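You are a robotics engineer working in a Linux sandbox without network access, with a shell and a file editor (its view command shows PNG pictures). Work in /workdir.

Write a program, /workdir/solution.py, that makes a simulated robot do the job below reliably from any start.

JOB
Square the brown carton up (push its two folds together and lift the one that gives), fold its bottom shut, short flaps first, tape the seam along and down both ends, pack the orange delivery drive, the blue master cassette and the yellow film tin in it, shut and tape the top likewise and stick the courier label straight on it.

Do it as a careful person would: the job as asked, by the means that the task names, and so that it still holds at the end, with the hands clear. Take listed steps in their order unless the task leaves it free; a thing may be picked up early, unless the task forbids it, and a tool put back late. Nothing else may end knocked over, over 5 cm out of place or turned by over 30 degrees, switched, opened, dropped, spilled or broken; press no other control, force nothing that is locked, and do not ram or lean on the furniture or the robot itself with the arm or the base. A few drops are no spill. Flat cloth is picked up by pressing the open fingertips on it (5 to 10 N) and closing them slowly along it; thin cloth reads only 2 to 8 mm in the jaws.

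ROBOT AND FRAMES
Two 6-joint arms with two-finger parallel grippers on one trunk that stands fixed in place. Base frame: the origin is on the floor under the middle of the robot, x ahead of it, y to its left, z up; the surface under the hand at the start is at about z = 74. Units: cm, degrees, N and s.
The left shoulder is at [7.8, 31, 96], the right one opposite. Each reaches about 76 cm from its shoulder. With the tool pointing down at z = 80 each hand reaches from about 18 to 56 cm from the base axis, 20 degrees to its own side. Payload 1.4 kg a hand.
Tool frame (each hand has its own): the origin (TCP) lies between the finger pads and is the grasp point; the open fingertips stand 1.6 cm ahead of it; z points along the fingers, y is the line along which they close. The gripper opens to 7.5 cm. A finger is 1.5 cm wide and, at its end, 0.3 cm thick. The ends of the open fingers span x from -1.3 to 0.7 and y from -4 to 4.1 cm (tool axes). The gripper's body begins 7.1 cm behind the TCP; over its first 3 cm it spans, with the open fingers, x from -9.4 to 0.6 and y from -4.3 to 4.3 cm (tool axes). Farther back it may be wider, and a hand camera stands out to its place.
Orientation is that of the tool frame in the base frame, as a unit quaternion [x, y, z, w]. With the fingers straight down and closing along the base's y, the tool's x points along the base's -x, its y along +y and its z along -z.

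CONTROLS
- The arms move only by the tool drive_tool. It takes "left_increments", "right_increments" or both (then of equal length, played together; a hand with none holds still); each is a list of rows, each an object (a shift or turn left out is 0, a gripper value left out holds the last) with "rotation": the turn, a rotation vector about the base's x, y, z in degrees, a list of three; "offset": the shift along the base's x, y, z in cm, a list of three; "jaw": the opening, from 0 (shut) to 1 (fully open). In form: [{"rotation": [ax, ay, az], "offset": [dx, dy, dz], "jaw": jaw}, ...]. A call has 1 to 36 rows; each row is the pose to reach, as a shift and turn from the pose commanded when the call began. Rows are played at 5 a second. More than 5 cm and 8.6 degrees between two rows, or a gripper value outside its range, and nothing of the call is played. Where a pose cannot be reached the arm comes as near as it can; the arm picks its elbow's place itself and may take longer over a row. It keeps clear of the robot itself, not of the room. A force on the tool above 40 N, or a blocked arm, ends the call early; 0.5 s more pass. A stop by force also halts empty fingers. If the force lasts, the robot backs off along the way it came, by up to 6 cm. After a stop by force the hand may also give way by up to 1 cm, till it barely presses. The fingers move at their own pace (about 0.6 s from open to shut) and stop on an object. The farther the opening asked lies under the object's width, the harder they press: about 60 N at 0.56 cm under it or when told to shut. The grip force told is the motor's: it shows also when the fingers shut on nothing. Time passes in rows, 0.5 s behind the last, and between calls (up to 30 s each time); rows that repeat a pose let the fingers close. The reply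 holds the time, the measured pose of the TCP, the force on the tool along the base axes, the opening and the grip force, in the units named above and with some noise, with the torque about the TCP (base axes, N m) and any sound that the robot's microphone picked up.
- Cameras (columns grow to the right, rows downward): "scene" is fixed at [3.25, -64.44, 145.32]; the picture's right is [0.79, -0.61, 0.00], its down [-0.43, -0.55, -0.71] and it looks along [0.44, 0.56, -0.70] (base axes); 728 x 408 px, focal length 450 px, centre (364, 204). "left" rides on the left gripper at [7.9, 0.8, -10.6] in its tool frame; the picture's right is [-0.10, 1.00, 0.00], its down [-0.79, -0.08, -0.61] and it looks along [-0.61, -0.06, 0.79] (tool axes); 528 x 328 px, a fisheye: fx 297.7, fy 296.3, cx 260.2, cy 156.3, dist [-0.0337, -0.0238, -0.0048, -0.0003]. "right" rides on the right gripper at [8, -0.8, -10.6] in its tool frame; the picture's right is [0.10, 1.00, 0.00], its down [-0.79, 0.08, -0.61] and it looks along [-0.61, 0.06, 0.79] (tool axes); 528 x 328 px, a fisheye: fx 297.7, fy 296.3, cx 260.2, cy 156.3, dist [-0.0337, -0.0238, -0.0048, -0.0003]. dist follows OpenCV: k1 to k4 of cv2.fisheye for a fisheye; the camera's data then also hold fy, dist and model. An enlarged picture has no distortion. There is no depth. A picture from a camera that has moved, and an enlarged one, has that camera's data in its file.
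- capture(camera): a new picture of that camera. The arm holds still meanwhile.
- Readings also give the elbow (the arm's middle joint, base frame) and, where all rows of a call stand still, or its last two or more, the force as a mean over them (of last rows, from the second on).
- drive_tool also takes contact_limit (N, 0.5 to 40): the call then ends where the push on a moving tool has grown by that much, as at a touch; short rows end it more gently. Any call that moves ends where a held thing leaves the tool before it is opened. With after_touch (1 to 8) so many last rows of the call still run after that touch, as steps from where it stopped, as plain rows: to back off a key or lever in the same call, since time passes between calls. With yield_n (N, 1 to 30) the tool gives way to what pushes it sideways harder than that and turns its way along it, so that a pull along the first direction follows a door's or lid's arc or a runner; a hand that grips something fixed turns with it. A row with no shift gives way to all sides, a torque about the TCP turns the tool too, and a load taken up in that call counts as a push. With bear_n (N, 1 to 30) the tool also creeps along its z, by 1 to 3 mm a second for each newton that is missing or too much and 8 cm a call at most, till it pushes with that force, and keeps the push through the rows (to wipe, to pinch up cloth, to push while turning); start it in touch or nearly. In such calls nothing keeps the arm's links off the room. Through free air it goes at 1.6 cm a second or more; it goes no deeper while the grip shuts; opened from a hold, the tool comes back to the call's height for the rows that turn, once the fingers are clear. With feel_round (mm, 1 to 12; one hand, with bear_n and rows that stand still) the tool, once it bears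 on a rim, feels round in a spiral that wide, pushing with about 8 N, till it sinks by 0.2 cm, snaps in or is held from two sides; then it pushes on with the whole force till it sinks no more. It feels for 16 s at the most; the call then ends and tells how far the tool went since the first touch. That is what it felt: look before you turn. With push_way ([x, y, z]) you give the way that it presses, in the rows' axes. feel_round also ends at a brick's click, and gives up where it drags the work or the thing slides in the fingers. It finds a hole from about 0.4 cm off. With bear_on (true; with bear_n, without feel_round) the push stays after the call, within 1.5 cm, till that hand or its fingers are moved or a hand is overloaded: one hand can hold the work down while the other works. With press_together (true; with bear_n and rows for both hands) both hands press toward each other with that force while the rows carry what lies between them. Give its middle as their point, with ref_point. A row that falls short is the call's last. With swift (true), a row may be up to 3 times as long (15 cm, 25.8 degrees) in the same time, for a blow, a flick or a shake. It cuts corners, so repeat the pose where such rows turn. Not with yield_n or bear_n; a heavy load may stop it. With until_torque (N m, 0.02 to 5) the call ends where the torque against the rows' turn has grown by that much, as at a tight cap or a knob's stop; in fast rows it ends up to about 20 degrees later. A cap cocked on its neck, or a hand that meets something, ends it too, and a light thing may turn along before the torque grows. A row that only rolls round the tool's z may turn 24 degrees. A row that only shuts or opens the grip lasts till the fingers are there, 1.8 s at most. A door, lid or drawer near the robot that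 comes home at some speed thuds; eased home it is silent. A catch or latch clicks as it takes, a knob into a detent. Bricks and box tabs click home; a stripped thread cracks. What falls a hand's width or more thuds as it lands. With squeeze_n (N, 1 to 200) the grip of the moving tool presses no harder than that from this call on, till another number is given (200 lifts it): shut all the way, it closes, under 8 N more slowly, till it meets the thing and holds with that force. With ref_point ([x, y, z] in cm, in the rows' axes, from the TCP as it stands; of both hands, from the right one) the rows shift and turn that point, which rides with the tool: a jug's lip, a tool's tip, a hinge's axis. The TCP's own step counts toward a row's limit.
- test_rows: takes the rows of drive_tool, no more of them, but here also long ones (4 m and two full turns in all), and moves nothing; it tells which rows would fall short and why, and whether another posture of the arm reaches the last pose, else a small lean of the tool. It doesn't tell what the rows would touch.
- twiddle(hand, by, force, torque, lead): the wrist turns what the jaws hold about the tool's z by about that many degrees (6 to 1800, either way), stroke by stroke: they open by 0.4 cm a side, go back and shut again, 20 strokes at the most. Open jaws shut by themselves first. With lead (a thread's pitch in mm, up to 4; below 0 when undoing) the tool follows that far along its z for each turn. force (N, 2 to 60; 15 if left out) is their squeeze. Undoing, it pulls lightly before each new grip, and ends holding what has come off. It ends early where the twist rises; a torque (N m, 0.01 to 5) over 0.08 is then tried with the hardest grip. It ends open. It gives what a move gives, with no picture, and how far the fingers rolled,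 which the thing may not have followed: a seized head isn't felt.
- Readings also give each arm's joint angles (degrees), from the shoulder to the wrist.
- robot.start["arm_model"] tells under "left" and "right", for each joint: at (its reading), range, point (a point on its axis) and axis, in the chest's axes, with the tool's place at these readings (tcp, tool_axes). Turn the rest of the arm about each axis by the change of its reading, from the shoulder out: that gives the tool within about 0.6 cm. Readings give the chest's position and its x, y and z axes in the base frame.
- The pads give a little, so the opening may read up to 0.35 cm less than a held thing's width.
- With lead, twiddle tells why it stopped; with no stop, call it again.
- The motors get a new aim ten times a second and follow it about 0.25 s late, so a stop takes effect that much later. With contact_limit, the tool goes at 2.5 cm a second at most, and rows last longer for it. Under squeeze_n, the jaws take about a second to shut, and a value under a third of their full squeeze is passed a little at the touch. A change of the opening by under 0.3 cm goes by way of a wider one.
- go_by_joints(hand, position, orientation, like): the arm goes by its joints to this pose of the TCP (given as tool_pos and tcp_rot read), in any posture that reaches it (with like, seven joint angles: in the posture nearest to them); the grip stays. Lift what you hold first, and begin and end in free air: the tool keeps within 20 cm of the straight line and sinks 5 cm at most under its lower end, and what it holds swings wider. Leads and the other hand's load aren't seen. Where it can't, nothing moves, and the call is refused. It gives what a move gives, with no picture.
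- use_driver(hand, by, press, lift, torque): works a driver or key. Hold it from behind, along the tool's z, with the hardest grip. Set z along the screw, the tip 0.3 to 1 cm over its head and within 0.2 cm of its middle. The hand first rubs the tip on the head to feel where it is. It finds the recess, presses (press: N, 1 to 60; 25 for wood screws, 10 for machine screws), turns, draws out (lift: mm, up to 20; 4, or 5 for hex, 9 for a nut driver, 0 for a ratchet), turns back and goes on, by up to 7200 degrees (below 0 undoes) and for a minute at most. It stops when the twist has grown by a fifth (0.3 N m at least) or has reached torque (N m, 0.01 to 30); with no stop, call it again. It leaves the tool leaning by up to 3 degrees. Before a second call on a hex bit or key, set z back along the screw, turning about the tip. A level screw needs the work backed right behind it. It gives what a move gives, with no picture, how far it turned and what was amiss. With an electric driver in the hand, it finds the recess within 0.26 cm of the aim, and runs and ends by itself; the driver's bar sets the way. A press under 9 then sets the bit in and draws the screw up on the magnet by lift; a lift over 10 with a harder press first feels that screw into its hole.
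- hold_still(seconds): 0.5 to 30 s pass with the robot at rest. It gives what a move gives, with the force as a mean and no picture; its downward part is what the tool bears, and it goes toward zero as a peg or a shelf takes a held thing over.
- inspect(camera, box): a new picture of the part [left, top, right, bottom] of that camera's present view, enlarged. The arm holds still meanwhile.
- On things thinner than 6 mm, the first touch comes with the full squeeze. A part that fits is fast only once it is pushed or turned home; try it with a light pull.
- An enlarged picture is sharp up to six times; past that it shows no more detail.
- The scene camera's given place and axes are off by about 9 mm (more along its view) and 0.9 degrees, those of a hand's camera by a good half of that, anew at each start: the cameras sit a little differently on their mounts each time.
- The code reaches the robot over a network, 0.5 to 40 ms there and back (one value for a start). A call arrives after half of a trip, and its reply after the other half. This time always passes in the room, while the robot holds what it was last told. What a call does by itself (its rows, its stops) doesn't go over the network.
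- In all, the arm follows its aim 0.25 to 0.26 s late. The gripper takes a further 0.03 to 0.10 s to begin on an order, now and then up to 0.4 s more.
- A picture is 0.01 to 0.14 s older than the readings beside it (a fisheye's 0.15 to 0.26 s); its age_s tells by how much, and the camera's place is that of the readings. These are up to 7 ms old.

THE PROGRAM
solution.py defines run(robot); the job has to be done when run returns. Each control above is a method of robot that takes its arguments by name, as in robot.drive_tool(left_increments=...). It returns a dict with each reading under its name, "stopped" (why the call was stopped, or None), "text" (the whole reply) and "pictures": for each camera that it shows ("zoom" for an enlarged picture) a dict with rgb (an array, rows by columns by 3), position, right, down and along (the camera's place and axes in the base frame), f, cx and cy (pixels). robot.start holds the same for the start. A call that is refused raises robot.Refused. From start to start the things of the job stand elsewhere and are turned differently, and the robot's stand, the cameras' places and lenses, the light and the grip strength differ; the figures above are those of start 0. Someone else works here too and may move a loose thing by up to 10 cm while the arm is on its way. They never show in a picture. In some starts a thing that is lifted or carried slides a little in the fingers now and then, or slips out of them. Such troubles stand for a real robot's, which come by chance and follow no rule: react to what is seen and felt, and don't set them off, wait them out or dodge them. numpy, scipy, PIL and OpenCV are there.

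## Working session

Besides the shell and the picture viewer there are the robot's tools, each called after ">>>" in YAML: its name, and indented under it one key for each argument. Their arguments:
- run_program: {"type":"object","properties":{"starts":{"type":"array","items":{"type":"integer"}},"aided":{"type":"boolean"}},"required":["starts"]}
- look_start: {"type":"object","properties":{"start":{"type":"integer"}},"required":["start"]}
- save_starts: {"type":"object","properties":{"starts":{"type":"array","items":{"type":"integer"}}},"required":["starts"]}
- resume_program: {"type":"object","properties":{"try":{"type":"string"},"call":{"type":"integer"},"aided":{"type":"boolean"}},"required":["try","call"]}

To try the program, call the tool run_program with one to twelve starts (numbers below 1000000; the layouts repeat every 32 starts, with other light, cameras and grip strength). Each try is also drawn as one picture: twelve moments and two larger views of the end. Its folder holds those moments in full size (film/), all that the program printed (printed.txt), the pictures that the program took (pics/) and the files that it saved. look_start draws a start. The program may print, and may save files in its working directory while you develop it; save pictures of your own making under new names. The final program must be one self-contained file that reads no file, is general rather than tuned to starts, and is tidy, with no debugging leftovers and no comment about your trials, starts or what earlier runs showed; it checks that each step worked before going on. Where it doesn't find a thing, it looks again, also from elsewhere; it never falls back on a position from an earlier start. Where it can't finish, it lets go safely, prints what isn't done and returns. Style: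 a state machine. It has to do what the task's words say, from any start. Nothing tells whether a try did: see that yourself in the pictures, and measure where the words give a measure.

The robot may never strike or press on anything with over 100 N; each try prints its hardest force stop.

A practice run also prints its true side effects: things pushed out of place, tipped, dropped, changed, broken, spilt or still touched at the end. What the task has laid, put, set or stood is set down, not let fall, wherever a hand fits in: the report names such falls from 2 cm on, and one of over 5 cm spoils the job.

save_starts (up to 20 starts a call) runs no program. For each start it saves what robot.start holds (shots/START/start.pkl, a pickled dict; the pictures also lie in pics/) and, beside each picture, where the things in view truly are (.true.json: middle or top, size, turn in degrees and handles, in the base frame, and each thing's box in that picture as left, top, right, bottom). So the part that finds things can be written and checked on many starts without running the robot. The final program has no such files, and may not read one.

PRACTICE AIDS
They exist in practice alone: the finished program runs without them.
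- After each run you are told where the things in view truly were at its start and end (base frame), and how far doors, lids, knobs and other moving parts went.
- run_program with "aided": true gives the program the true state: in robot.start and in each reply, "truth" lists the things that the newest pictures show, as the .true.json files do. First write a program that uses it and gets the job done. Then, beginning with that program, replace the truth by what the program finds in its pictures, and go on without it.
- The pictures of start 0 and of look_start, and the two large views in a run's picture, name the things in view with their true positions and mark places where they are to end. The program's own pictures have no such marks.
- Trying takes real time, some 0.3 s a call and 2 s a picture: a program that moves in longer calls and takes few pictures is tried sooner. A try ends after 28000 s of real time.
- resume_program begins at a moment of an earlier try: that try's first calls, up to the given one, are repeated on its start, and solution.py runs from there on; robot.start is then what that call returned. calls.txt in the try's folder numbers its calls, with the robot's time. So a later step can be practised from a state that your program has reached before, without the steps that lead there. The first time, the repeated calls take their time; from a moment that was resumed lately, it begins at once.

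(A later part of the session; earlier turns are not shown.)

```bash
cd /workdir && sed -n 1,420p src/f_job.py
```

```text
# ---------------------------------------------------------------- the job

def within(frame, *steps):
    """Steps that are given in a frame, in the base frame."""
    return [{hand: frame @ pose for hand, pose in step.items()} for step in steps]


def mirrored(at, pitch, tilt, force=NOTHING):
    """A step with the left fingertips at `at`, and the right hand as the left one's mirror image."""
    return {hand: finger(hand, vec(1, side, 1) * at, pitch, tilt, vec(1, side, 1) * force) for hand, side in SIDE.items()}


class Taper:
    """Guides the gun's roller over the carton. In the lid's frame x runs along the seam, away from the robot."""

    END = 11.6  # x of the roller's axis when it touches an end wall
    PUSH = 7.0
    ROLLER = Gun.TAPING_HOLD.inv() @ Gun.ROLLER

    def __init__(self, arms, lid):
        self.arms, self.lid, self.trim = arms, lid, NOTHING

    def step(self, x, z, lean, force=NOTHING):
        """The step that has the roller at x and z on the seam and the handle leaning back."""
        c, s, _ = spoke(lean)
        axes = np.array([(s, 0, -c), (c, 0, s), (0, -1, 0)]).T @ Gun.TAPING_HOLD.R
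        return {"right": self.lid @ placing(self.ROLLER, (x, 0, z), axes, force)}

    def far_steps(self):
        return [self.step(8.5, 2.8, 8), self.step(self.END + 2.9, -5, 5), self.step(self.END, -1, 5, -self.PUSH * X)]

    def near_steps(self):
        end, push = -self.END, self.PUSH * X
        return [self.step(-9, 1.3, 50, -6 * Z), self.step(end - 1.6, -1, 56), self.step(end, -1, 56, push),
                self.step(end, -5.5, 56, push), self.step(end - 4.5, -4, 33)]

    def steadying(self, x=1, yaw=0, tilt=35):
        """Steps that press the left fingertips on the lid, out of the other arm's way."""
        return within(self.lid, *({"left": finger("left", (x, y, z), 25, tilt, -press * Z, yaw)}
                                  for y, z, press in ((5, 4, 0), (3, 0.4, 0), (3, 0.4, 21))))

    def roller(self):
        return self.lid.inv() @ (self.arms.pose("right") @ self.ROLLER)

    def sight(self, bare, view):
        """Allow for how far off the seam the roller shows in the left hand's view; `bare` is that view without the gun."""
        ys, (x, y, z) = np.arange(-70, 71) / 10, self.roller()

        def across(view, image, xs, zs):
            return view.sample(self.lid @ slab(xs, zs, ys).reshape(-1, len(ys), 3)[..., (0, 2, 1)], image.astype(np.float32))

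        light = np.log(across(bare, bare.light * bare.seen, range(1, 6), [0]).mean(0) + 0.01)
        dip = (np.minimum(np.roll(light, 4), np.roll(light, -4)) - light) * (np.abs(ys) < 2.5)
        seam = ys[dip.argmax()] if dip.max() > 0.08 else 0.0
        changed = ramp(np.abs(np.log((view.smooth + 9) / (bare.smooth + 9))).max(-1), 0.2, 0.4)
        tape = np.minimum(changed, ramp(view.strength, 0.3, 0.5))
        band = across(view, (2 * tape - 1) * view.seen, [x - 1.2], z + np.linspace(-0.3, 1.2, 6)).mean(0)
        match = np.convolve(band, np.ones(49) / 49, "same")
        if match.max() < 0.3:
            raise Trouble("the tape gun's roller does not show over the seam")
        middle = ys[match > match.max() - 0.01].mean()
        self.lid = self.lid @ Pose((seam + y - middle) * Y)

    def roll(self, x, z, lean, push=NOTHING, slack=0.7):
        """Take the roller to a place, trimming the force on the axes that it is free on; tells if tape was heard to unwind."""
        arms, free, calls = self.arms, push == 0, len(self.arms.heard)
        limit = vec(3.0, 1.0 if push.any() else 2.0, 3.0)
        for _ in range(4):
            arms.move(self.step(x, z, lean, push + self.trim * free), speed=5, spin=25)
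            miss = ((x, 0, z) - self.roller()) * free
            give = arms.model["right"].give(arms.joints("right"), self.ROLLER) @ self.lid.R
            compliance = np.radians(give.T @ (give * ArmModel.STIFFNESS[:, None]))
            self.trim = np.clip((self.trim + np.linalg.solve(compliance, miss)) * free, -limit, limit)
            if np.abs(miss[::2] if push.any() else miss).max() < slack:
                break
        if np.abs(miss[::2]).max() > slack + 1.5:
            raise Trouble("the tape gun is held up")
        return "rip" in " ".join(arms.heard[calls:])

    @staticmethod
    def check(unwound, least, where):
        if sum(unwound) < least:
            raise Trouble(f"the tape did not take {where}")

    def up_far_end(self):
        end = self.END
        self.arms.move(self.step(end + 2.9, 2.8, 5), speed=8)
        self.roll(end + 2.4, -5, 5, slack=0.4)
        self.roll(end, -5, 5, -1.5 * X)
        self.lid = self.lid @ Pose(np.clip(self.roller()[0] - end, -1.5, 1.5) * X)
        self.check([self.roll(end, z, 5, -self.PUSH * X) for z in (-5, -4, -3, -2, -1.2)], 2, "on the far end")
        self.roll(end, -0.4, 5, -2.5 * X)
        self.roll(end, 0.2, 5, -1.2 * X)
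        self.roll(end - 1.0, 1.9, 7)
        self.roll(9.2, 1.9, 7, slack=0.5)
        self.roll(9.2, 1.4, 8, -3 * Z)

    def along(self, xs):
        leans = np.interp(xs, (-9, -5, 1, 9), (50, 34, 18, 8))
        self.check([self.roll(x, 1.5, lean, -self.PUSH * Z) for x, lean in zip(xs, leans)], len(xs) - 2, "along the seam")

    def down_near_end(self):
        """The gun's cheek catches on the wall's edge, so the roller hops over it. Then the gun tips till its blade cuts."""
        arms, end, push = self.arms, -self.END, self.PUSH * X
        self.roll(-10, 1.8, 54, -Z, 1.5)
        self.roll(end - 1.4, 1.3, 56, slack=1.0)
        self.trim = NOTHING
        self.roll(end - 1.4, -1.0, 56, slack=0.5)
        unwound = [self.roll(end, -1.0, 56, share * push, 2.0) for share in (0.3, 1.0)]
        self.trim = NOTHING
        self.roll(end - 1.0, -1.0, 56, slack=3.0)
        self.roll(end - 1.0, -2.5, 56, slack=0.6)
        unwound += [self.roll(end, z, 56, share * push, 1.0) for z, share in ((-2.5, 0.3), (-2.6, 1), (-3.6, 1), (-4.6, 1), (-5.4, 1))]
        calls = len(arms.heard)
        for lean in (48, 42, 37, 32):
            if "snap" not in " ".join(arms.heard[calls:]):
                self.roll(end, -5.2, lean, 4 * X, 3.0)
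        arms.move(self.near_steps()[-1], speed=6)
        self.check(unwound, 2, "on the near end")


class Job:
    """The state machine. Each state does one step, checks it, and returns the state to go on with."""

    def __init__(self, robot):
        self.arms = Arms(robot)
        self.carton, self.gun, self.feeder = Carton(), Gun(), Feeder()
        self.items = [Item("delivery drive", "orange", (9.1, 5.5, 2.0), (6.4, 3.7), 3.6),
                      Item("film tin", "yellow", (5.5, 5.5, 2.1), (3.9, 2.8), -5.6),
                      Item("master cassette", "blue", (7.5, 5.2, 1.7), (6.0, 3.6), 0.5, layer=2.1)]
        self.pilot = Pilot(self.arms, [self.carton, self.gun, self.feeder, *self.items])
        self.eyes = Eyes(self.arms, self.pilot)
        self.unpacked = list(self.items)
        self.gun_home = self.flat_place = self.tape_place = self.pack_place = None
        self.label_tilt = 0

    def run(self):
        again = {self.square_up: self.lay_out, self.stand_up: self.lay_out, self.take_gun: self.long_flaps,
                 self.tape: self.long_flaps}
        state, troubles = self.survey, collections.Counter()
        while state:
            try:
                state = state()
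            except (Trouble, self.arms.robot.Refused) as trouble:
                print(f"{state.__name__}: {trouble}")
                troubles[state] += 1
                if not self.recover() or troubles[state] > 3:
                    print(f"Not done: {state.__name__} and the steps after it.")
                    return
                state = again.get(state, state)

    def recover(self):
        """Put down what the hands hold, take them away and look at the carton; tells whether that went well."""
        arms, pilot = self.arms, self.pilot
        for _ in range(3):
            try:
                for hand in HANDS:
                    pose, empty = arms.pose(hand), not len(pilot.cargo[hand])
                    arms.move({hand: pose}, jaws={hand: min(arms.width(hand) + 1.5, OPENING)} if empty else {})
                    for _ in range(4):
                        if arms.pose(hand).p[2] < min(pose.p[2] + 3.5, TABLE + 25):
                            arms.move({hand: arms.pose(hand).shifted(4 * Z - 2 * pose.R[:, 2])}, speed=8)
                            arms.take_as_read(hand)
                if self.gun not in pilot.things:
                    self.lay_gun_down()
                pilot.park()
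                if self.gun_home:
                    self.eyes.locate(self.carton)
                return True
            except (Trouble, arms.robot.Refused) as trouble:
                print(f"recover: {trouble}")
        return False

    def come_to(self, thing, hand, plan, opening):
        """Go to the first of the steps that plan() gives and look again from there; returns the steps planned anew."""
        for _ in range(4):
            self.pilot.go(plan()[0], {hand: opening})
            before = thing.frame.p
            if not self.eyes.measure(thing, self.eyes.look([hand])):
                self.eyes.locate(thing, [hand])
            if np.linalg.norm(thing.frame.p - before) < 1.5:
                steps = plan()
                self.pilot.go(steps[0], {hand: opening})
                return steps
        raise Trouble(f"the {thing.name} does not stay in its place")

    # ---- looking round and making room

    def survey(self):
        self.eyes.survey(self.carton, [self.gun, self.feeder, *self.items])
        self.eyes.locate(self.gun, ["right"])
        for thing in (self.feeder, *self.items):
            self.eyes.locate(thing, ["left"])
        self.gun_home = self.gun.frame
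        return self.plan

    def plan(self):
        """Pick the places where the carton is squared up, taped and packed."""
        front, pilot = self.eyes.front, self.pilot
        fixed = Solids(self.feeder.parts() + self.gun.parts())
        swept = Solids(self.feeder.parts() + self.gun.parts() + self.gun.parts([*self.gun.values[:2], 60]))

        def spots(x, y, outline, solids):
            grid = [vec(x + dx, y + dy, TABLE) for dx in (0, 2, -2, -4) for dy in range(-10, 15, 2)]
            return sorted(grid, key=lambda p: 2 * abs(p[0] - x) + abs(p[1] - y) - 9 * min(0, solids.distance(p + outline).min()))[:9]

        def taping(spot, yaw):
            tapers = [Taper(self.arms, level(*spot[:2], yaw, height)) for height in (16.4, 10.1)]
            return [step for taper in tapers for step in
                    taper.far_steps() + [{**taper.steadying()[-1], **step} for step in taper.near_steps()]]

        def packing(spot, yaw):
            return [step for item in self.items for step in self.lowering(item, level(*spot[:2], yaw))]

        def squaring(spot):
            return [step for phase in self.popping(Pose(spot + 11.6 * Y)) + self.clasping(Pose(spot)) for step in phase[:7]]

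        choice, _ = pilot.choose(taping, spot=spots(np.clip(front + 10, 42, 48), -3, drum(0, 0, 14.5, [3]), swept), yaw=(-28, -33, -23))
        self.tape_place = level(*choice["spot"][:2], choice["yaw"])
        choice, _ = pilot.choose(packing, spot=spots(np.clip(front + 9, 38, 47), max(3, front - 26), drum(0, 0, 13, [3]), swept), yaw=(60, 50, 70))
        self.pack_place = level(*choice["spot"][:2], choice["yaw"])
        x, y = self.tape_place.p[:2]
        outline = slab(range(-12, 15, 2), range(-26, 13, 2), [3])
        self.flat_place = Pose(pilot.choose(squaring, fixed, spot=spots(x, y + 2, outline, fixed))[0]["spot"])
        return self.clear

    def clear(self):
        """Slide the things to pack out of the carton's way, to where the left hand reaches them well."""
        needed = [self.flat_place @ slab((-12, 12), (-24, 11), (0, 9)), self.flat_place @ slab((-2, 10), (10, 23), (0, 9)),
                  self.tape_place @ drum(0, 0, 14.5, (0, 9)), self.pack_place @ drum(0, 0, 13, (0, 9))]
        for item in sorted(self.items, key=lambda item: self.pilot.reach("left", item.frame.p)):
            self.make_handy(item, needed)
        return self.lay_out

    def make_handy(self, item, needed):
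        neighbours = Solids(self.feeder.parts() + [other.parts()[0] for other in self.unpacked if other is not item])
        needed = Solids(needed)

        def faults(points, spare):
            points = points + Z
            return np.maximum([item.radius + spare - needed.distance(points),
                               item.radius + spare + 1 - neighbours.distance(points),
                               item.radius + spare - 2 - self.eyes.bare_table(points),
                               self.pilot.reach("left", points) - 46 + spare,
                               29 + spare - points[..., 0]], 0).sum(0)

        for _ in range(6):
            if faults(item.frame.p, 0.0) == 0:
                return
            begin = item.frame.p
            grid = slab(range(22, 75), range(-20, 48), [TABLE])
            goal = grid[np.argmin(30 * faults(grid, 1.5) + np.linalg.norm(grid - begin, axis=1) - 1.05 * grid[:, 1])]
            if np.linalg.norm(goal - begin) < 2.0:
                return
            self.drag(item, self.slide_way(item, goal, grid[::2]))
            self.eyes.locate(item, ["left"])
        raise Trouble(f"the {item.name} could not be slid within reach")

    def slide_way(self, item, goal, turns):
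        """A way over the table with one turn, clear of the feeder and, as far as can be, of the other things."""
        begin, shares = item.frame.p, np.linspace(0, 1, 12)[:, None, None]
        hard, soft = Solids(self.feeder.parts()), self.pilot.solids(item)
        costs = 0
        for end in (begin, goal):
            points = end + shares * (turns - end) + 0.5 * Z
            short = [weight * np.maximum(item.radius + 1 - room, 0) ** 2 for weight, room in
                     ((3, hard.distance(points)), (1, soft.distance(points)), (1, self.eyes.bare_table(points) + 2),
                      (1, points[..., 0] - 30 + item.radius))]
            costs = costs + np.linalg.norm(turns - end, axis=1) * (1 + np.sum(short, 0).mean(0))
        return [begin, turns[np.argmin(costs)], goal]

    def drag(self, item, way):
        """Draw a thing over the table with a fingertip on its middle, or, from far off, between the fingers."""
        arms, pilot = self.arms, self.pilot
        points = np.vstack([np.linspace(a, b, 8)[:-1] for a, b in zip(way, way[1:])] + way[-1:])
        hand = "right" if pilot.reach("left", way[0]) > max(pilot.reach("right", way[0]), 62) else "left"
        pinch = pilot.reach(hand, way[0]) > 63
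        if pinch or hand == "right":
            points = points[:np.argmax(pilot.reach("left", points) < 58) + 1]

        def pressing(pitch, roll, yaw):
            def at(point, force=NOTHING):
                lean = np.interp(pilot.reach(hand, point), (25, 45, 56, 62), (8, 22, 25, 35)) + pitch
                return {hand: finger(hand, point + (item.height + 0.3) * Z, lean, 0, force, pilot.outward(hand, point) + yaw, roll)}
            pulls = [at(b, -4 * Z + 1.5 * unit(b - a + 1e-6)) for a, b in zip(points, points[1:])]
            return [at(points[0] + 3 * Z), at(points[0]), at(points[0], -4 * Z), *pulls, at(points[-1]), at(points[-1] + 4 * Z)]

        def pinching(pitch, share):
            outward = pilot.outward(hand, points[0])
            yaw = outward + share * wrap(item.values[2] - outward, 180) * (not item.round)
            grip = 1.6 * Z + (3.8 - item.length / 2) * spoke(yaw)
            return [{hand: finger(hand, point + grip, pitch, yaw=yaw)}
                    for point in (points[0] + 4 * Z, points[0] + Z, *points, points[-1] + 5 * Z)]

        steps = (pilot.steps(pinching, pilot.solids(item), pitch=(42, 46, 50, 53), share=(1.0, 0.7)) if pinch else
                 pilot.steps(pressing, pilot.solids(item), pitch=(0, -8, 5), roll=(0, -25, 25), yaw=(0, 20, -20)))
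        pilot.park(OTHER[hand])
        self.come_to(item, hand, lambda: steps, OPENING * pinch)
        if np.linalg.norm(item.frame.p - points[0]) > 0.9:
            return
        arms.move(*steps[1:3], speed=5)
        if pinch:
            arms.move(jaws={hand: 0})
        arms.move(*steps[3:-1], speed=5 if pinch else 9)
        if pinch:
            arms.move(jaws={hand: OPENING})
        arms.move(steps[-1])
        item.values[:2] = points[-1, :2]

    def lay_out(self):
        """Slide the flat carton to where both its folds are free."""
        carton = self.carton
        others, outline = self.pilot.solids(carton), slab(np.linspace(-11.5, 11.5, 9), np.linspace(-23, 10, 12), [1])
        for _ in range(4):
            self.eyes.locate(carton)
            begin = carton.frame @ Pose(R=turn(Z, -90))
            if (begin.gap(self.flat_place) < (1.8, 7)).all() or carton.values[3] > carton.AJAR:
                return self.square_up

            def on(frame, height, force=NOTHING):
                return within(frame @ Pose(-6.5 * Y), mirrored(vec(0, 11, height), 25, 10, force))[0]

            def frames(aside):
                return [begin.shifted(aside).toward(self.flat_place, share) for share in np.linspace(0, 1, 6)]

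            def room(aside):
                return min(2.0, *(others.distance(frame @ outline).min() for frame in frames(aside))) - 0.05 * np.abs(aside).sum()

            way = [on(frame, 1.0, -5 * Z) for frame in [begin] + frames(max(slab((0, -3), (1, 4, 7), [0]), key=room))]
            for before, step in zip(way, way[1:]):
                for hand, pose in step.items():
                    pose.force += 2.0 * unit(pose @ TIP - before[hand] @ TIP)
            self.pilot.go(on(begin, 4), dict.fromkeys(HANDS, 0))
            self.arms.move(on(begin, 1.0), *way, on(self.flat_place, 1.0), on(self.flat_place, 5), speed=8)
            carton.values[:3] = *self.flat_place.p[:2], heading(self.flat_place.R[:, 1])
        raise Trouble("the flat carton did not slide to its place")

    # ---- squaring the carton up

    @staticmethod
    def popping(anchor, span=33.0):
        """Steps that push the flat carton against the left fingertips, lift its right fold and push ever harder."""
        def step(angle, length, push):
            along = turn(X, -angle) @ -Y
            return {"left": finger("left", 0.1 * Z, 10, 30 + 0.5 * angle, 0.6 * push * along[1] * Y - (3 + 0.3 * push) * Z),
                    "right": finger("right", length * along + 0.1 * Z, 10, 18 - 1.9 * angle, -push * along - 2 * Z * (angle == 0))}

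        over = {"left": finger("left", 4 * Z, 10, 30), "right": finger("right", (0, -36.4, 4), 10, 18)}
        phases = ([over, step(0, 36.4, 0)], [step(0, span, 1), step(0, span, 8)],
                  [step(angle, span, 8) for angle in (5, 10, 15, 20)], [step(20, span, push) for push in range(12, 27, 2)])
        return [within(anchor, *phase) for phase in phases]

    @staticmethod
    def widening(anchor, corner):
        """Steps that come down beside the partly opened carton, push its raised fold on past square, and let go."""
        def step(angle, push=0.0):
            c, s, _ = spoke(angle)
            return {"left": finger("left", 0.1 * Z, 10, 50, vec(0, -0.6 * push / s, -4)),
                    "right": finger("right", (0, -21 - 13 * c, max(13 * s - 2.3, 0.8)), 10, -3, push / s * Y)}

        def away(y):
            return {"left": finger("left", (0, 3.5, 5), 10, 50), "right": finger("right", (0, y, 14), 10, 0)}

        phases = ([away(-36), step(corner)], [step(angle, 3.6) for angle in np.linspace(corner, 100, 5)], [step(70, 1), step(52), away(-31)])
        return [within(anchor, *phase) for phase in phases]

    def pop(self, anchor):
        """Push the folds together till the creases give; returns the frame of the left fingertips."""
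        arms = self.arms

        def span():
            return np.linalg.norm(arms.tip("left") - arms.tip("right"))

        lower, close, *_ = self.popping(anchor)
        self.pilot.go(lower[0], dict.fromkeys(HANDS, 0))
        arms.move(lower[1], speed=6)
        arms.move(*close, speed=3)
        if not 30.0 < span() < 33.8:
            raise Trouble("the flat carton is not between the fingertips")
        anchor = Pose((*arms.tip("left")[:2], TABLE), anchor.R)
        *_, lift, harder = self.popping(anchor, span())
        arms.move(lift[0], speed=3)
        arms.move(*lift[1:], speed=6)
        for step in harder:
            before = span()
            arms.move(step, speed=4)
            if span() < min(before - 0.8, 30.5):
                return anchor
        arms.move(*lift[::-1], *close[::-1], *lower[::-1], speed=6)
        raise Trouble("the folds did not give")

    def square_up(self):
        carton, arms = self.carton, self.arms
        anchor = carton.frame @ Pose(11.6 * X, turn(Z, -90))
        if carton.values[3] < carton.AJAR:
            _, push, leave = self.widening(self.pop(anchor), 58)
        else:
            (over, beside), push, leave = self.widening(anchor @ Pose(-0.6 * Y), carton.values[3])
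            self.pilot.go(over, dict.fromkeys(HANDS, 0))
            arms.move(beside, speed=6)
        arms.move(*push, speed=6)
        arms.move(*leave, speed=8)
        carton.values[3] = carton.SLANTED
        self.eyes.locate(carton)
        if carton.values[3] < 35:
            raise Trouble("the carton did not open")
        return self.stand_up

    @staticmethod
    def clasping(frame, corner=48.0):
        """Steps that push the lying, slanted carton square by its short bottom flaps and clasp it there."""
        def step(angle, gap=0.0, push=0.0, tilt=-3):
            c, s, _ = spoke(angle)
            up, out = vec(0, -c, s), vec(0, s, c)
            left = vec(-7.4, 10, 0.35) + 5.0 * up + (0.55 + gap) * out
            edge = vec(-7.8, -10, 0.35) + 12.7 * up - 0.35 * out
            right = edge - (0, gap + (1.1 if tilt < 20 else 0.2), 2.6)
            along = unit(left - (edge if tilt < 20 else right))
            return {"left": finger("left", left, 30, 35 + 0.62 * (angle - 48), -push * along),
                    "right": finger("right", right, 30, tilt, push * along)}
```

```bash
cd /workdir && sed -n 421,1000p src/f_job.py
```

```text
        return [within(frame, step(corner, 3.5)),
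                within(frame, step(corner), *(step(angle, 0, 3.5) for angle in np.linspace(corner, 98, 5)), step(96, 0, 3.5, 65))]

    def stand_up(self):
        """Lift the carton by its short bottom flaps, so that it swings bottom up, and crease them to hold it square."""
        carton, arms = self.carton, self.arms
        frame = carton.frame @ Pose(R=turn(Z, -90))
        near, clasp = self.clasping(frame, carton.values[3])
        self.pilot.go(near[0], dict.fromkeys(HANDS, 0))
        arms.move(*clasp, speed=4)
        begin = Pose((arms.tip("left") + arms.tip("right")) / 2, frame.R)
        first = begin.inv() @ arms.tip("left")
        last = np.linalg.norm(first) * unit(vec(-2.2, 10, 0))
        end = level(*self.flat_place.p[:2], 0, 21.2)

        def holding(left, pitch, tilt=65, push=3.5, press=0.0):
            return {hand: finger(hand, side * left, pitch, tilt, -side * push * unit(left) - press * Z) for hand, side in SIDE.items()}

        high = end.shifted(vec(-3.5, 0, 1.8))
        lift = [within(begin.toward(high, share), holding(np.linalg.norm(first) * unit(first + (last - first) * share ** 2),
                                                          30 - 15 * share))[0] for share in (0, 0.3, 0.6, 0.85, 1)]
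        arms.move(*lift, speed=6, dwell=3)
        crease = [within(end.shifted(offset), holding(last, 15))[0] for offset in (-1.5 * X, -2 * Z)]
        for angle in (20, 40, 60, 80):
            c, s, _ = spoke(angle)
            crease += within(end.shifted((3.5 * c + 0.5 * s - 5.5) * Z), holding(last - 3.5 * s * Y, 15, 65 - 0.4 * angle, 5 * c, 4 * s))
        arms.move(*crease, speed=4)
        arms.move(*within(end, holding(last + 5 * Y, 15, 30, 0)), speed=6)
        carton.lying, carton.upper, carton.values = False, (25, 0), vec(*end.p[:2], 97, 100)
        self.eyes.locate(carton)
        if abs(carton.values[3] - 90) > 25:
            raise Trouble("the carton does not stand square")
        return self.short_flaps

    # ---- flaps

    def facing(self, yaw, height=0.0):
        """The standing carton's frame, by whichever end heads nearer to `yaw`."""
        x, y, own = self.carton.values[:3]
        return level(x, y, yaw + wrap(own - yaw, 180), height)

    def short_flaps(self):
        """Bend the short flaps far in, one while the other keeps the carton square, so that they spring back level."""
        carton, arms = self.carton, self.arms
        frame = self.facing(90, carton.waist + carton.SHORT_HINGE) @ Pose(R=turn(Z, -90))
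        rest = carton.upper[0]

        def plan(hand, pitch):
            def on(angle, push=0.0, gap=0.0):
                c, s, _ = spoke(angle)
                normal = vec(0, c, s)
                at = vec(-1.5, 10.17 - 5.6 * s, 5.6 * c) + (0.4 + gap) * normal
                return {hand: mirrored(at, pitch, np.interp(angle, (25, 90, 155), (40, 18, 7)), -push * normal)[hand]}

            fold = [on(angle, min(0.25 * (angle - rest), 5.5)) for angle in np.linspace(rest, 120, 8)]
            bend, wait = [on(138, 5.5), on(156, 6), on(156, 6), on(138, 4), on(120, 2.5)], [on(120, 4)] * 5
            return within(frame, on(rest, 0, 3), *fold, *(bend + wait if hand == "left" else wait + bend), on(95), on(75), on(75, 0, 9))

        steps = self.pilot.pair(plan, self.pilot.solids(carton), pitch=(18, 24, 30, 36))
        self.pilot.go(steps[0], dict.fromkeys(HANDS, 0))
        for phase in (steps[1:11], steps[11:16], steps[16:]):
            arms.move(*phase, speed=6)
        carton.upper, carton.values[3] = (88, 0), 90
        self.eyes.locate(carton)
        return self.long_flaps

    def swing(self, place, tolerance=(2.0, 6.0)):
        """Pinch a long flap and slide the standing carton round to a place."""
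        carton, arms = self.carton, self.arms
        for _ in range(4):
            begin = self.facing(heading(place.R[:, 0]))
            if (begin.gap(place) < tolerance).all():
                return
            least = wrap(heading(place.R[:, 0]) - heading(begin.R[:, 0]))

            def plan(hand, side, back, lean, pitch, angle):
                hold = Pose((0, side * 6.67, carton.lid + 4.4), turn(Z, back) @ turn(Y, -lean) @ DOWN)
                way = [Pose(begin.toward(place, share).p, turn(Z, share * angle) @ begin.R) @ hold for share in np.linspace(0, 1, 7)]
                first, last = (Pose(pose.p + 5 * Z, turn(spoke(self.pilot.outward(hand, pose.p) - 90), pitch) @ pose.R)
                               for pose in (way[0], way[-1]))
                return [{hand: pose} for pose in (first, *way, last)]

            steps = self.pilot.steps(plan, self.pilot.solids(carton), hand=("right", "left"), side=(1, -1), back=(0, 180),
                                     lean=(0, 15, -15, 30, -30), pitch=(10, 25), angle=(least, least - math.copysign(180, least)))
            (hand,) = steps[0]
            self.pilot.park(OTHER[hand])
            self.pilot.go(steps[0], {hand: 4.5})
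            arms.move(steps[1], speed=6)
            arms.move(jaws={hand: 0})
            arms.move(*steps[2:-1], spin=30, speed=10)
            arms.move(jaws={hand: 3.5})
            arms.move(steps[-1], speed=8)
            carton.values[:3] = *place.p[:2], heading(place.R[:, 0])
            self.eyes.locate(carton)
        raise Trouble("the carton did not slide to its place")

    def long_flaps(self):
        """Fold both long flaps down and leave the left hand's open fingers across the seam."""
        carton, arms = self.carton, self.arms
        self.swing(self.tape_place)
        lid = self.facing(0, carton.lid)

        def plan(hand, pitch, tilt, x):
            def on(angle, gap=0.0):
                c, s, _ = spoke(angle)
                normal = vec(0, c, s)
                at = vec(x, 6.67 - 5.4 * s, 5.4 * c - 0.18) + (0.4 + gap) * normal
                return {hand: mirrored(at, pitch, tilt - angle * 20 / 90, -min(0.3 * angle, 7.5) * normal)[hand]}
            return within(lid, on(0, 2.5), *(on(angle) for angle in (0, 10, 25, 40, 55, 70, 80, 90)))

        steps = self.pilot.pair(plan, self.pilot.solids(carton), pitch=(15, 25, 35, 45, 55), tilt=(48,), x=(0, -2, -4))
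        self.pilot.go(steps[0], dict.fromkeys(HANDS, 0))
        arms.move(*steps[1:], speed=4)
        if any((lid.inv() @ arms.tip(hand))[2] > 1.8 for hand in HANDS):
            raise Trouble("the long flaps did not go down")
        carton.upper = (90, 90)

        def spread(y, z, press=0.0):
            return {"left": finger("left", (-4.3, y, z), 33, 0, -press * Z)}

        keep = finger("right", lid.inv() @ arms.tip("right"), 10, 52, -8.5 * Z)
        arms.move(*within(lid, {"left": finger("left", (-2, 4.3, 7.5), 35, 20), "right": keep}))
        arms.move(*within(lid, spread(1.8, 6.5)), jaws={"left": 3.6})
        arms.move(*within(lid, spread(1.3, 4), spread(0.1, 2.5, 5), spread(-0.3, 0.5, 8), spread(-0.1, 0.5, 22)), speed=4)
        arms.move(*within(lid, {"right": finger("right", (0, -10, 6), 10, 52)}))
        return self.take_gun

    # ---- taping

    def slide_gun(self, goal):
        """Slide the gun round over the table by its handle."""
        gun, arms = self.gun, self.arms
        self.grasp_gun(Gun.SLIDING_HOLD)
        way = [gun.frame.toward(goal, share) @ Gun.SLIDING_HOLD for share in np.linspace(0, 1, 6)]
        arms.move(*({"right": Pose(pose.p, pose.R, 3 * Z, Gun.SLIDING_HOLD.inv() @ Gun.MIDDLE)} for pose in way), {"right": way[-1]})
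        arms.move(jaws={"right": 5})
        arms.move({"right": way[-1].shifted(7 * Z)})
        gun.values[:] = *goal.p[:2], heading(goal.R[:, 0])
        self.eyes.locate(gun, ["right"])

    def grasp_gun(self, hold):
        steps = self.come_to(self.gun, "right", lambda: within(self.gun.frame, {"right": hold.shifted(9 * Z)}, {"right": hold}), 6)
        self.arms.move(steps[1], speed=8)
        self.arms.move(jaws={"right": 0})
        if not 1.7 < self.arms.width("right") < 2.7:
            raise Trouble("the tape gun's handle is not in the fingers")

    def take_gun(self):
        """Take the gun with the camera on the roller's side, turning it on the table first if the wrist needs that."""
        gun, arms, pilot = self.gun, self.arms, self.pilot
        self.eyes.locate(gun, ["right"])

        def plan(yaw, nearer):
            hold = level(gun.values[0] - nearer, gun.values[1], yaw) @ Gun.TAPING_HOLD
            return [{"right": hold}, {"right": hold.shifted(7 * Z)}]

        if pilot.choose(plan, yaw=[gun.values[2]], nearer=[0])[1] < 0:
            choice, _ = pilot.choose(plan, yaw=range(30, 75, 10), nearer=(0, 2, 4, 6, 8))
            self.slide_gun(level(gun.values[0] - choice["nearer"], gun.values[1], choice["yaw"]))
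        self.grasp_gun(Gun.TAPING_HOLD)
        hold, to_tool = arms.aim["right"], Gun.TAPING_HOLD.inv()
        arms.load["right"] = (Gun.WEIGHT, to_tool @ Gun.MIDDLE)
        pilot.things.remove(gun)
        pilot.cargo["right"] = np.column_stack([to_tool @ [(0, 0, 2.9), Gun.ROLLER, (-17.5, -2.5, 2.9)], (6.0, 3.0, 2.0)])
        arms.move({"right": hold.shifted(Z)}, {"right": hold.shifted(9 * Z)}, speed=8)
        return self.tape

    def tape(self):
        """Roll tape up the far end, along the seam and down the near end, and tip the gun to cut it."""
        carton, arms, pilot = self.carton, self.arms, self.pilot
        lid = self.facing(0, carton.lid)
        taper, bare = Taper(arms, lid), self.eyes.look(["left"])
        pilot.go(taper.step(11, 7, 8))
        arms.move(taper.far_steps()[0], speed=6)
        taper.sight(*bare, *self.eyes.look(["left"]))
        taper.up_far_end()
        taper.along((9.0, 7.7, 6.3, 5.0))

        def aside(yaw, pitch):
            return within(lid, {"left": finger("left", (0, 17, 7), pitch, 0, yaw=yaw)})

        arms.move(*within(lid, *({"left": finger("left", at, pitch)} for at, pitch in (((-5, 0, 0.5), 33), ((-6, 2, 3), 40), ((-6, 9, 3), 40)))), speed=8)
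        arms.move(*pilot.steps(aside, pilot.solids(), yaw=(-30, -15, 0), pitch=(35, 45)))
        taper.along(np.linspace(3.1, -9.2, 7))

        def steady(**values):
            return [{**left, **right} for right in [{}] + taper.near_steps() for left in taper.steadying(**values)]

        steadying = pilot.steps(steady, x=(1, 3, -1, 5), yaw=(0, -20, 20), tilt=(35, 28, 42))[:3]
        arms.move(*steadying, speed=10, jaws={"left": 0})
        taper.down_near_end()
        arms.move(*steadying[::-1], speed=10)
        return self.lay_gun_down

    def lay_gun_down(self):
        gun, arms, pilot = self.gun, self.arms, self.pilot
        hold = gun.frame @ Gun.TAPING_HOLD
        pilot.park("left")
        pilot.go({"right": hold.shifted(7 * Z)})
        arms.move({"right": hold}, speed=6)
        arms.load["right"], pilot.cargo["right"] = (0.0, NOTHING), np.empty((0, 4))
        arms.move({"right": hold})
        arms.move(jaws={"right": 5})
        pilot.things.append(gun)
        arms.move({"right": hold.shifted(7 * Z)})
        self.eyes.locate(self.carton)
        return self.take_label if self.carton.floored else self.turn_over

    # ---- turning over and packing

    def turn_over(self):
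        """Lift the carton by the long flaps that it stands on, so that it swings round, and set it on its bottom."""
        carton, arms = self.carton, self.arms
        begin, others = self.facing(0), self.pilot.solids(carton)
        swept = slab(range(0, 19, 2), (-8, 0, 8), [5])
        frame = max((level(*begin.p[:2], yaw) for yaw in (0, -10, -20, -30)), key=lambda f: min(others.distance(f @ swept).min(), 0))

        def plan(hand, pitch, tilt):
            def at(x, z, push=4.0, gap=0.0):
                return {hand: mirrored(vec(x, 7.1 + gap, z), pitch, tilt, -push * Y)[hand]}

            return (within(begin, at(-2, 3.8, 0, 3), at(-2, 3.8, 0), at(-2, 3.8)) +
                    within(frame, at(-2, 3.8), at(-1, 7), at(0, 10.5), at(-2, 13), at(-2, 16), at(0, 19), at(2, 19), at(2, 12.7),
                           at(2, 12.7, 0), at(2, 13, 0, 3.5)))

        steps = self.pilot.pair(plan, others, pitch=(15, 25, 35, 45, 55), tilt=(60, 55, 50))
        self.pilot.go(steps[0], dict.fromkeys(HANDS, 0))
        arms.move(*steps[1:], speed=5)
        carton.floored, carton.upper = True, (0, 0)
        self.eyes.locate(carton)
        return self.pack

    def lowering(self, item, frame):
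        """Steps that take an item into the carton, the hand leaning to keep its camera and wrist off the flaps."""
        end = np.sign(item.place)
        x = end * max(abs(item.place), 2.5)
        return within(frame, *({"left": finger("left", (x, -1.1, z), -12 if item.layer else -17, -11 * end, yaw=90 + 90 * end)}
                               for z in (20, 6 + item.layer, 2.1 + item.layer)))

    def pack(self):
        """Put the next item into the carton."""
        carton, arms, pilot, item = self.carton, self.arms, self.pilot, self.unpacked[0]
        self.swing(self.pack_place, (3.0, 10.0))
        pilot.park("right")
        self.eyes.locate(item, ["left"])
        self.make_handy(item, [carton.frame @ slab((-10.5, 10.5), (-7, 7), (0, 9))])
        frame = self.facing(heading(self.pack_place.R[:, 0]))
        over, low, down = self.lowering(item, frame)
        offset = max(2.5 - abs(item.place), 0)

        def plan(yaw, lean):
            return within(item.frame @ Pose(R=turn(Z, yaw)), *({"left": finger("left", (-offset, 0, z), -lean)} for z in (5, 0.45)))

        above, grasp = self.come_to(item, "left", lambda: pilot.steps(
            plan, pilot.solids(item), None, OPENING, yaw=range(0, 360, 45 if item.round else 180),
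            lean=np.arange(12 if item.layer else 17, -4, -2.5)), OPENING)
        arms.move(grasp, speed=6)
        arms.move(jaws={"left": 0}, squeeze_n=30)
        arms.move(above, speed=8)
        if abs(arms.width("left") - item.width) > 0.7:
            raise Trouble(f"the {item.name} is not in the fingers")
        pilot.things.remove(item)
        pilot.cargo["left"] = np.array([(x - offset, 0, 1.0, 2.5) for x in (3 - item.length / 2, item.length / 2 - 3)])
        pilot.go(over)
        arms.move(low, speed=10)
        arms.move(down, speed=4)
        arms.move(jaws={"left": item.width + 1.0}, squeeze_n=200)
        pilot.cargo["left"] = np.empty((0, 4))
        arms.move(low, over, speed=10)
        self.unpacked.remove(item)
        self.eyes.locate(carton)
        return self.pack if self.unpacked else self.short_flaps

    # ---- label, and tidying up

    def take_label(self):
        arms, pilot = self.arms, self.pilot
        self.eyes.locate(self.feeder, ["left"])

        def plan(pitch, tilt):
            return within(self.feeder.frame, *({"left": finger("left", (x, 0, z), pitch, tilt, roll=-90)}
                                               for x, z in ((-8, 8), (-3.8, 7.5), (-6.8, 9), (-11, 14))))

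        choice, _ = pilot.choose(plan, pilot.solids(self.feeder), None, 3.4, pitch=(65, 60, 55), tilt=(10, 20, 30, 40, 0))
        before, edge, *away = plan(**choice)
        self.label_tilt = choice["tilt"]
        pilot.go(before, {"left": 3.4})
        arms.move(edge, speed=5)
        arms.move(jaws={"left": 0})
        arms.move(*away, speed=4)
        pilot.cargo["left"] = np.array([(0, 0, z, 4.0) for z in (4, 8)])
        return self.stick_label

    def stick_label(self):
        arms, pilot = self.arms, self.pilot
        lid = self.facing(0, self.carton.lid)

        def left(x, z, pitch=64):
            return {"left": lid @ finger("left", (x, 0, z), pitch, self.label_tilt, roll=-90)}

        def right(x, z, press=0.0):
            return {"right": lid @ finger("right", (x, 0, z), 35, 0, -press * Z, yaw=65)}

        pilot.go(left(-2, 8))
        arms.move(left(-2, 4.5), left(-3.1, 1.6), speed=3)
        pilot.cargo["left"] = np.zeros((1, 4))
        pilot.go(right(4, 4), {"right": 0})
        pilot.cargo["left"] = np.empty((0, 4))
        arms.move(right(4, 0.3), right(4, 0.3, 8), speed=5)
        arms.move(left(-3.1, 1.8), jaws={"left": 1.1}, dwell=3)
        arms.move(left(-5.4, 2.2), left(-8, 2.5), left(-10, 5), speed=4)
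        pilot.park("left")
        arms.move(right(4, 0.3), right(4, 3), right(-3, 3), right(-3, 0.3), right(-3, 0.3, 8), right(-3, 0.3), right(-3, 5), speed=8)
        self.eyes.locate(self.carton)
        return self.tidy

    def tidy(self):
        """Slide the gun back to where it lay and take the hands away."""
        self.eyes.locate(self.gun, ["right"])
        if (self.gun.frame.gap(self.gun_home) > (2.5, 12)).any():
            self.slide_gun(self.gun_home)
        self.pilot.park()
        return None


def run(robot):
    Job(robot).run()
```

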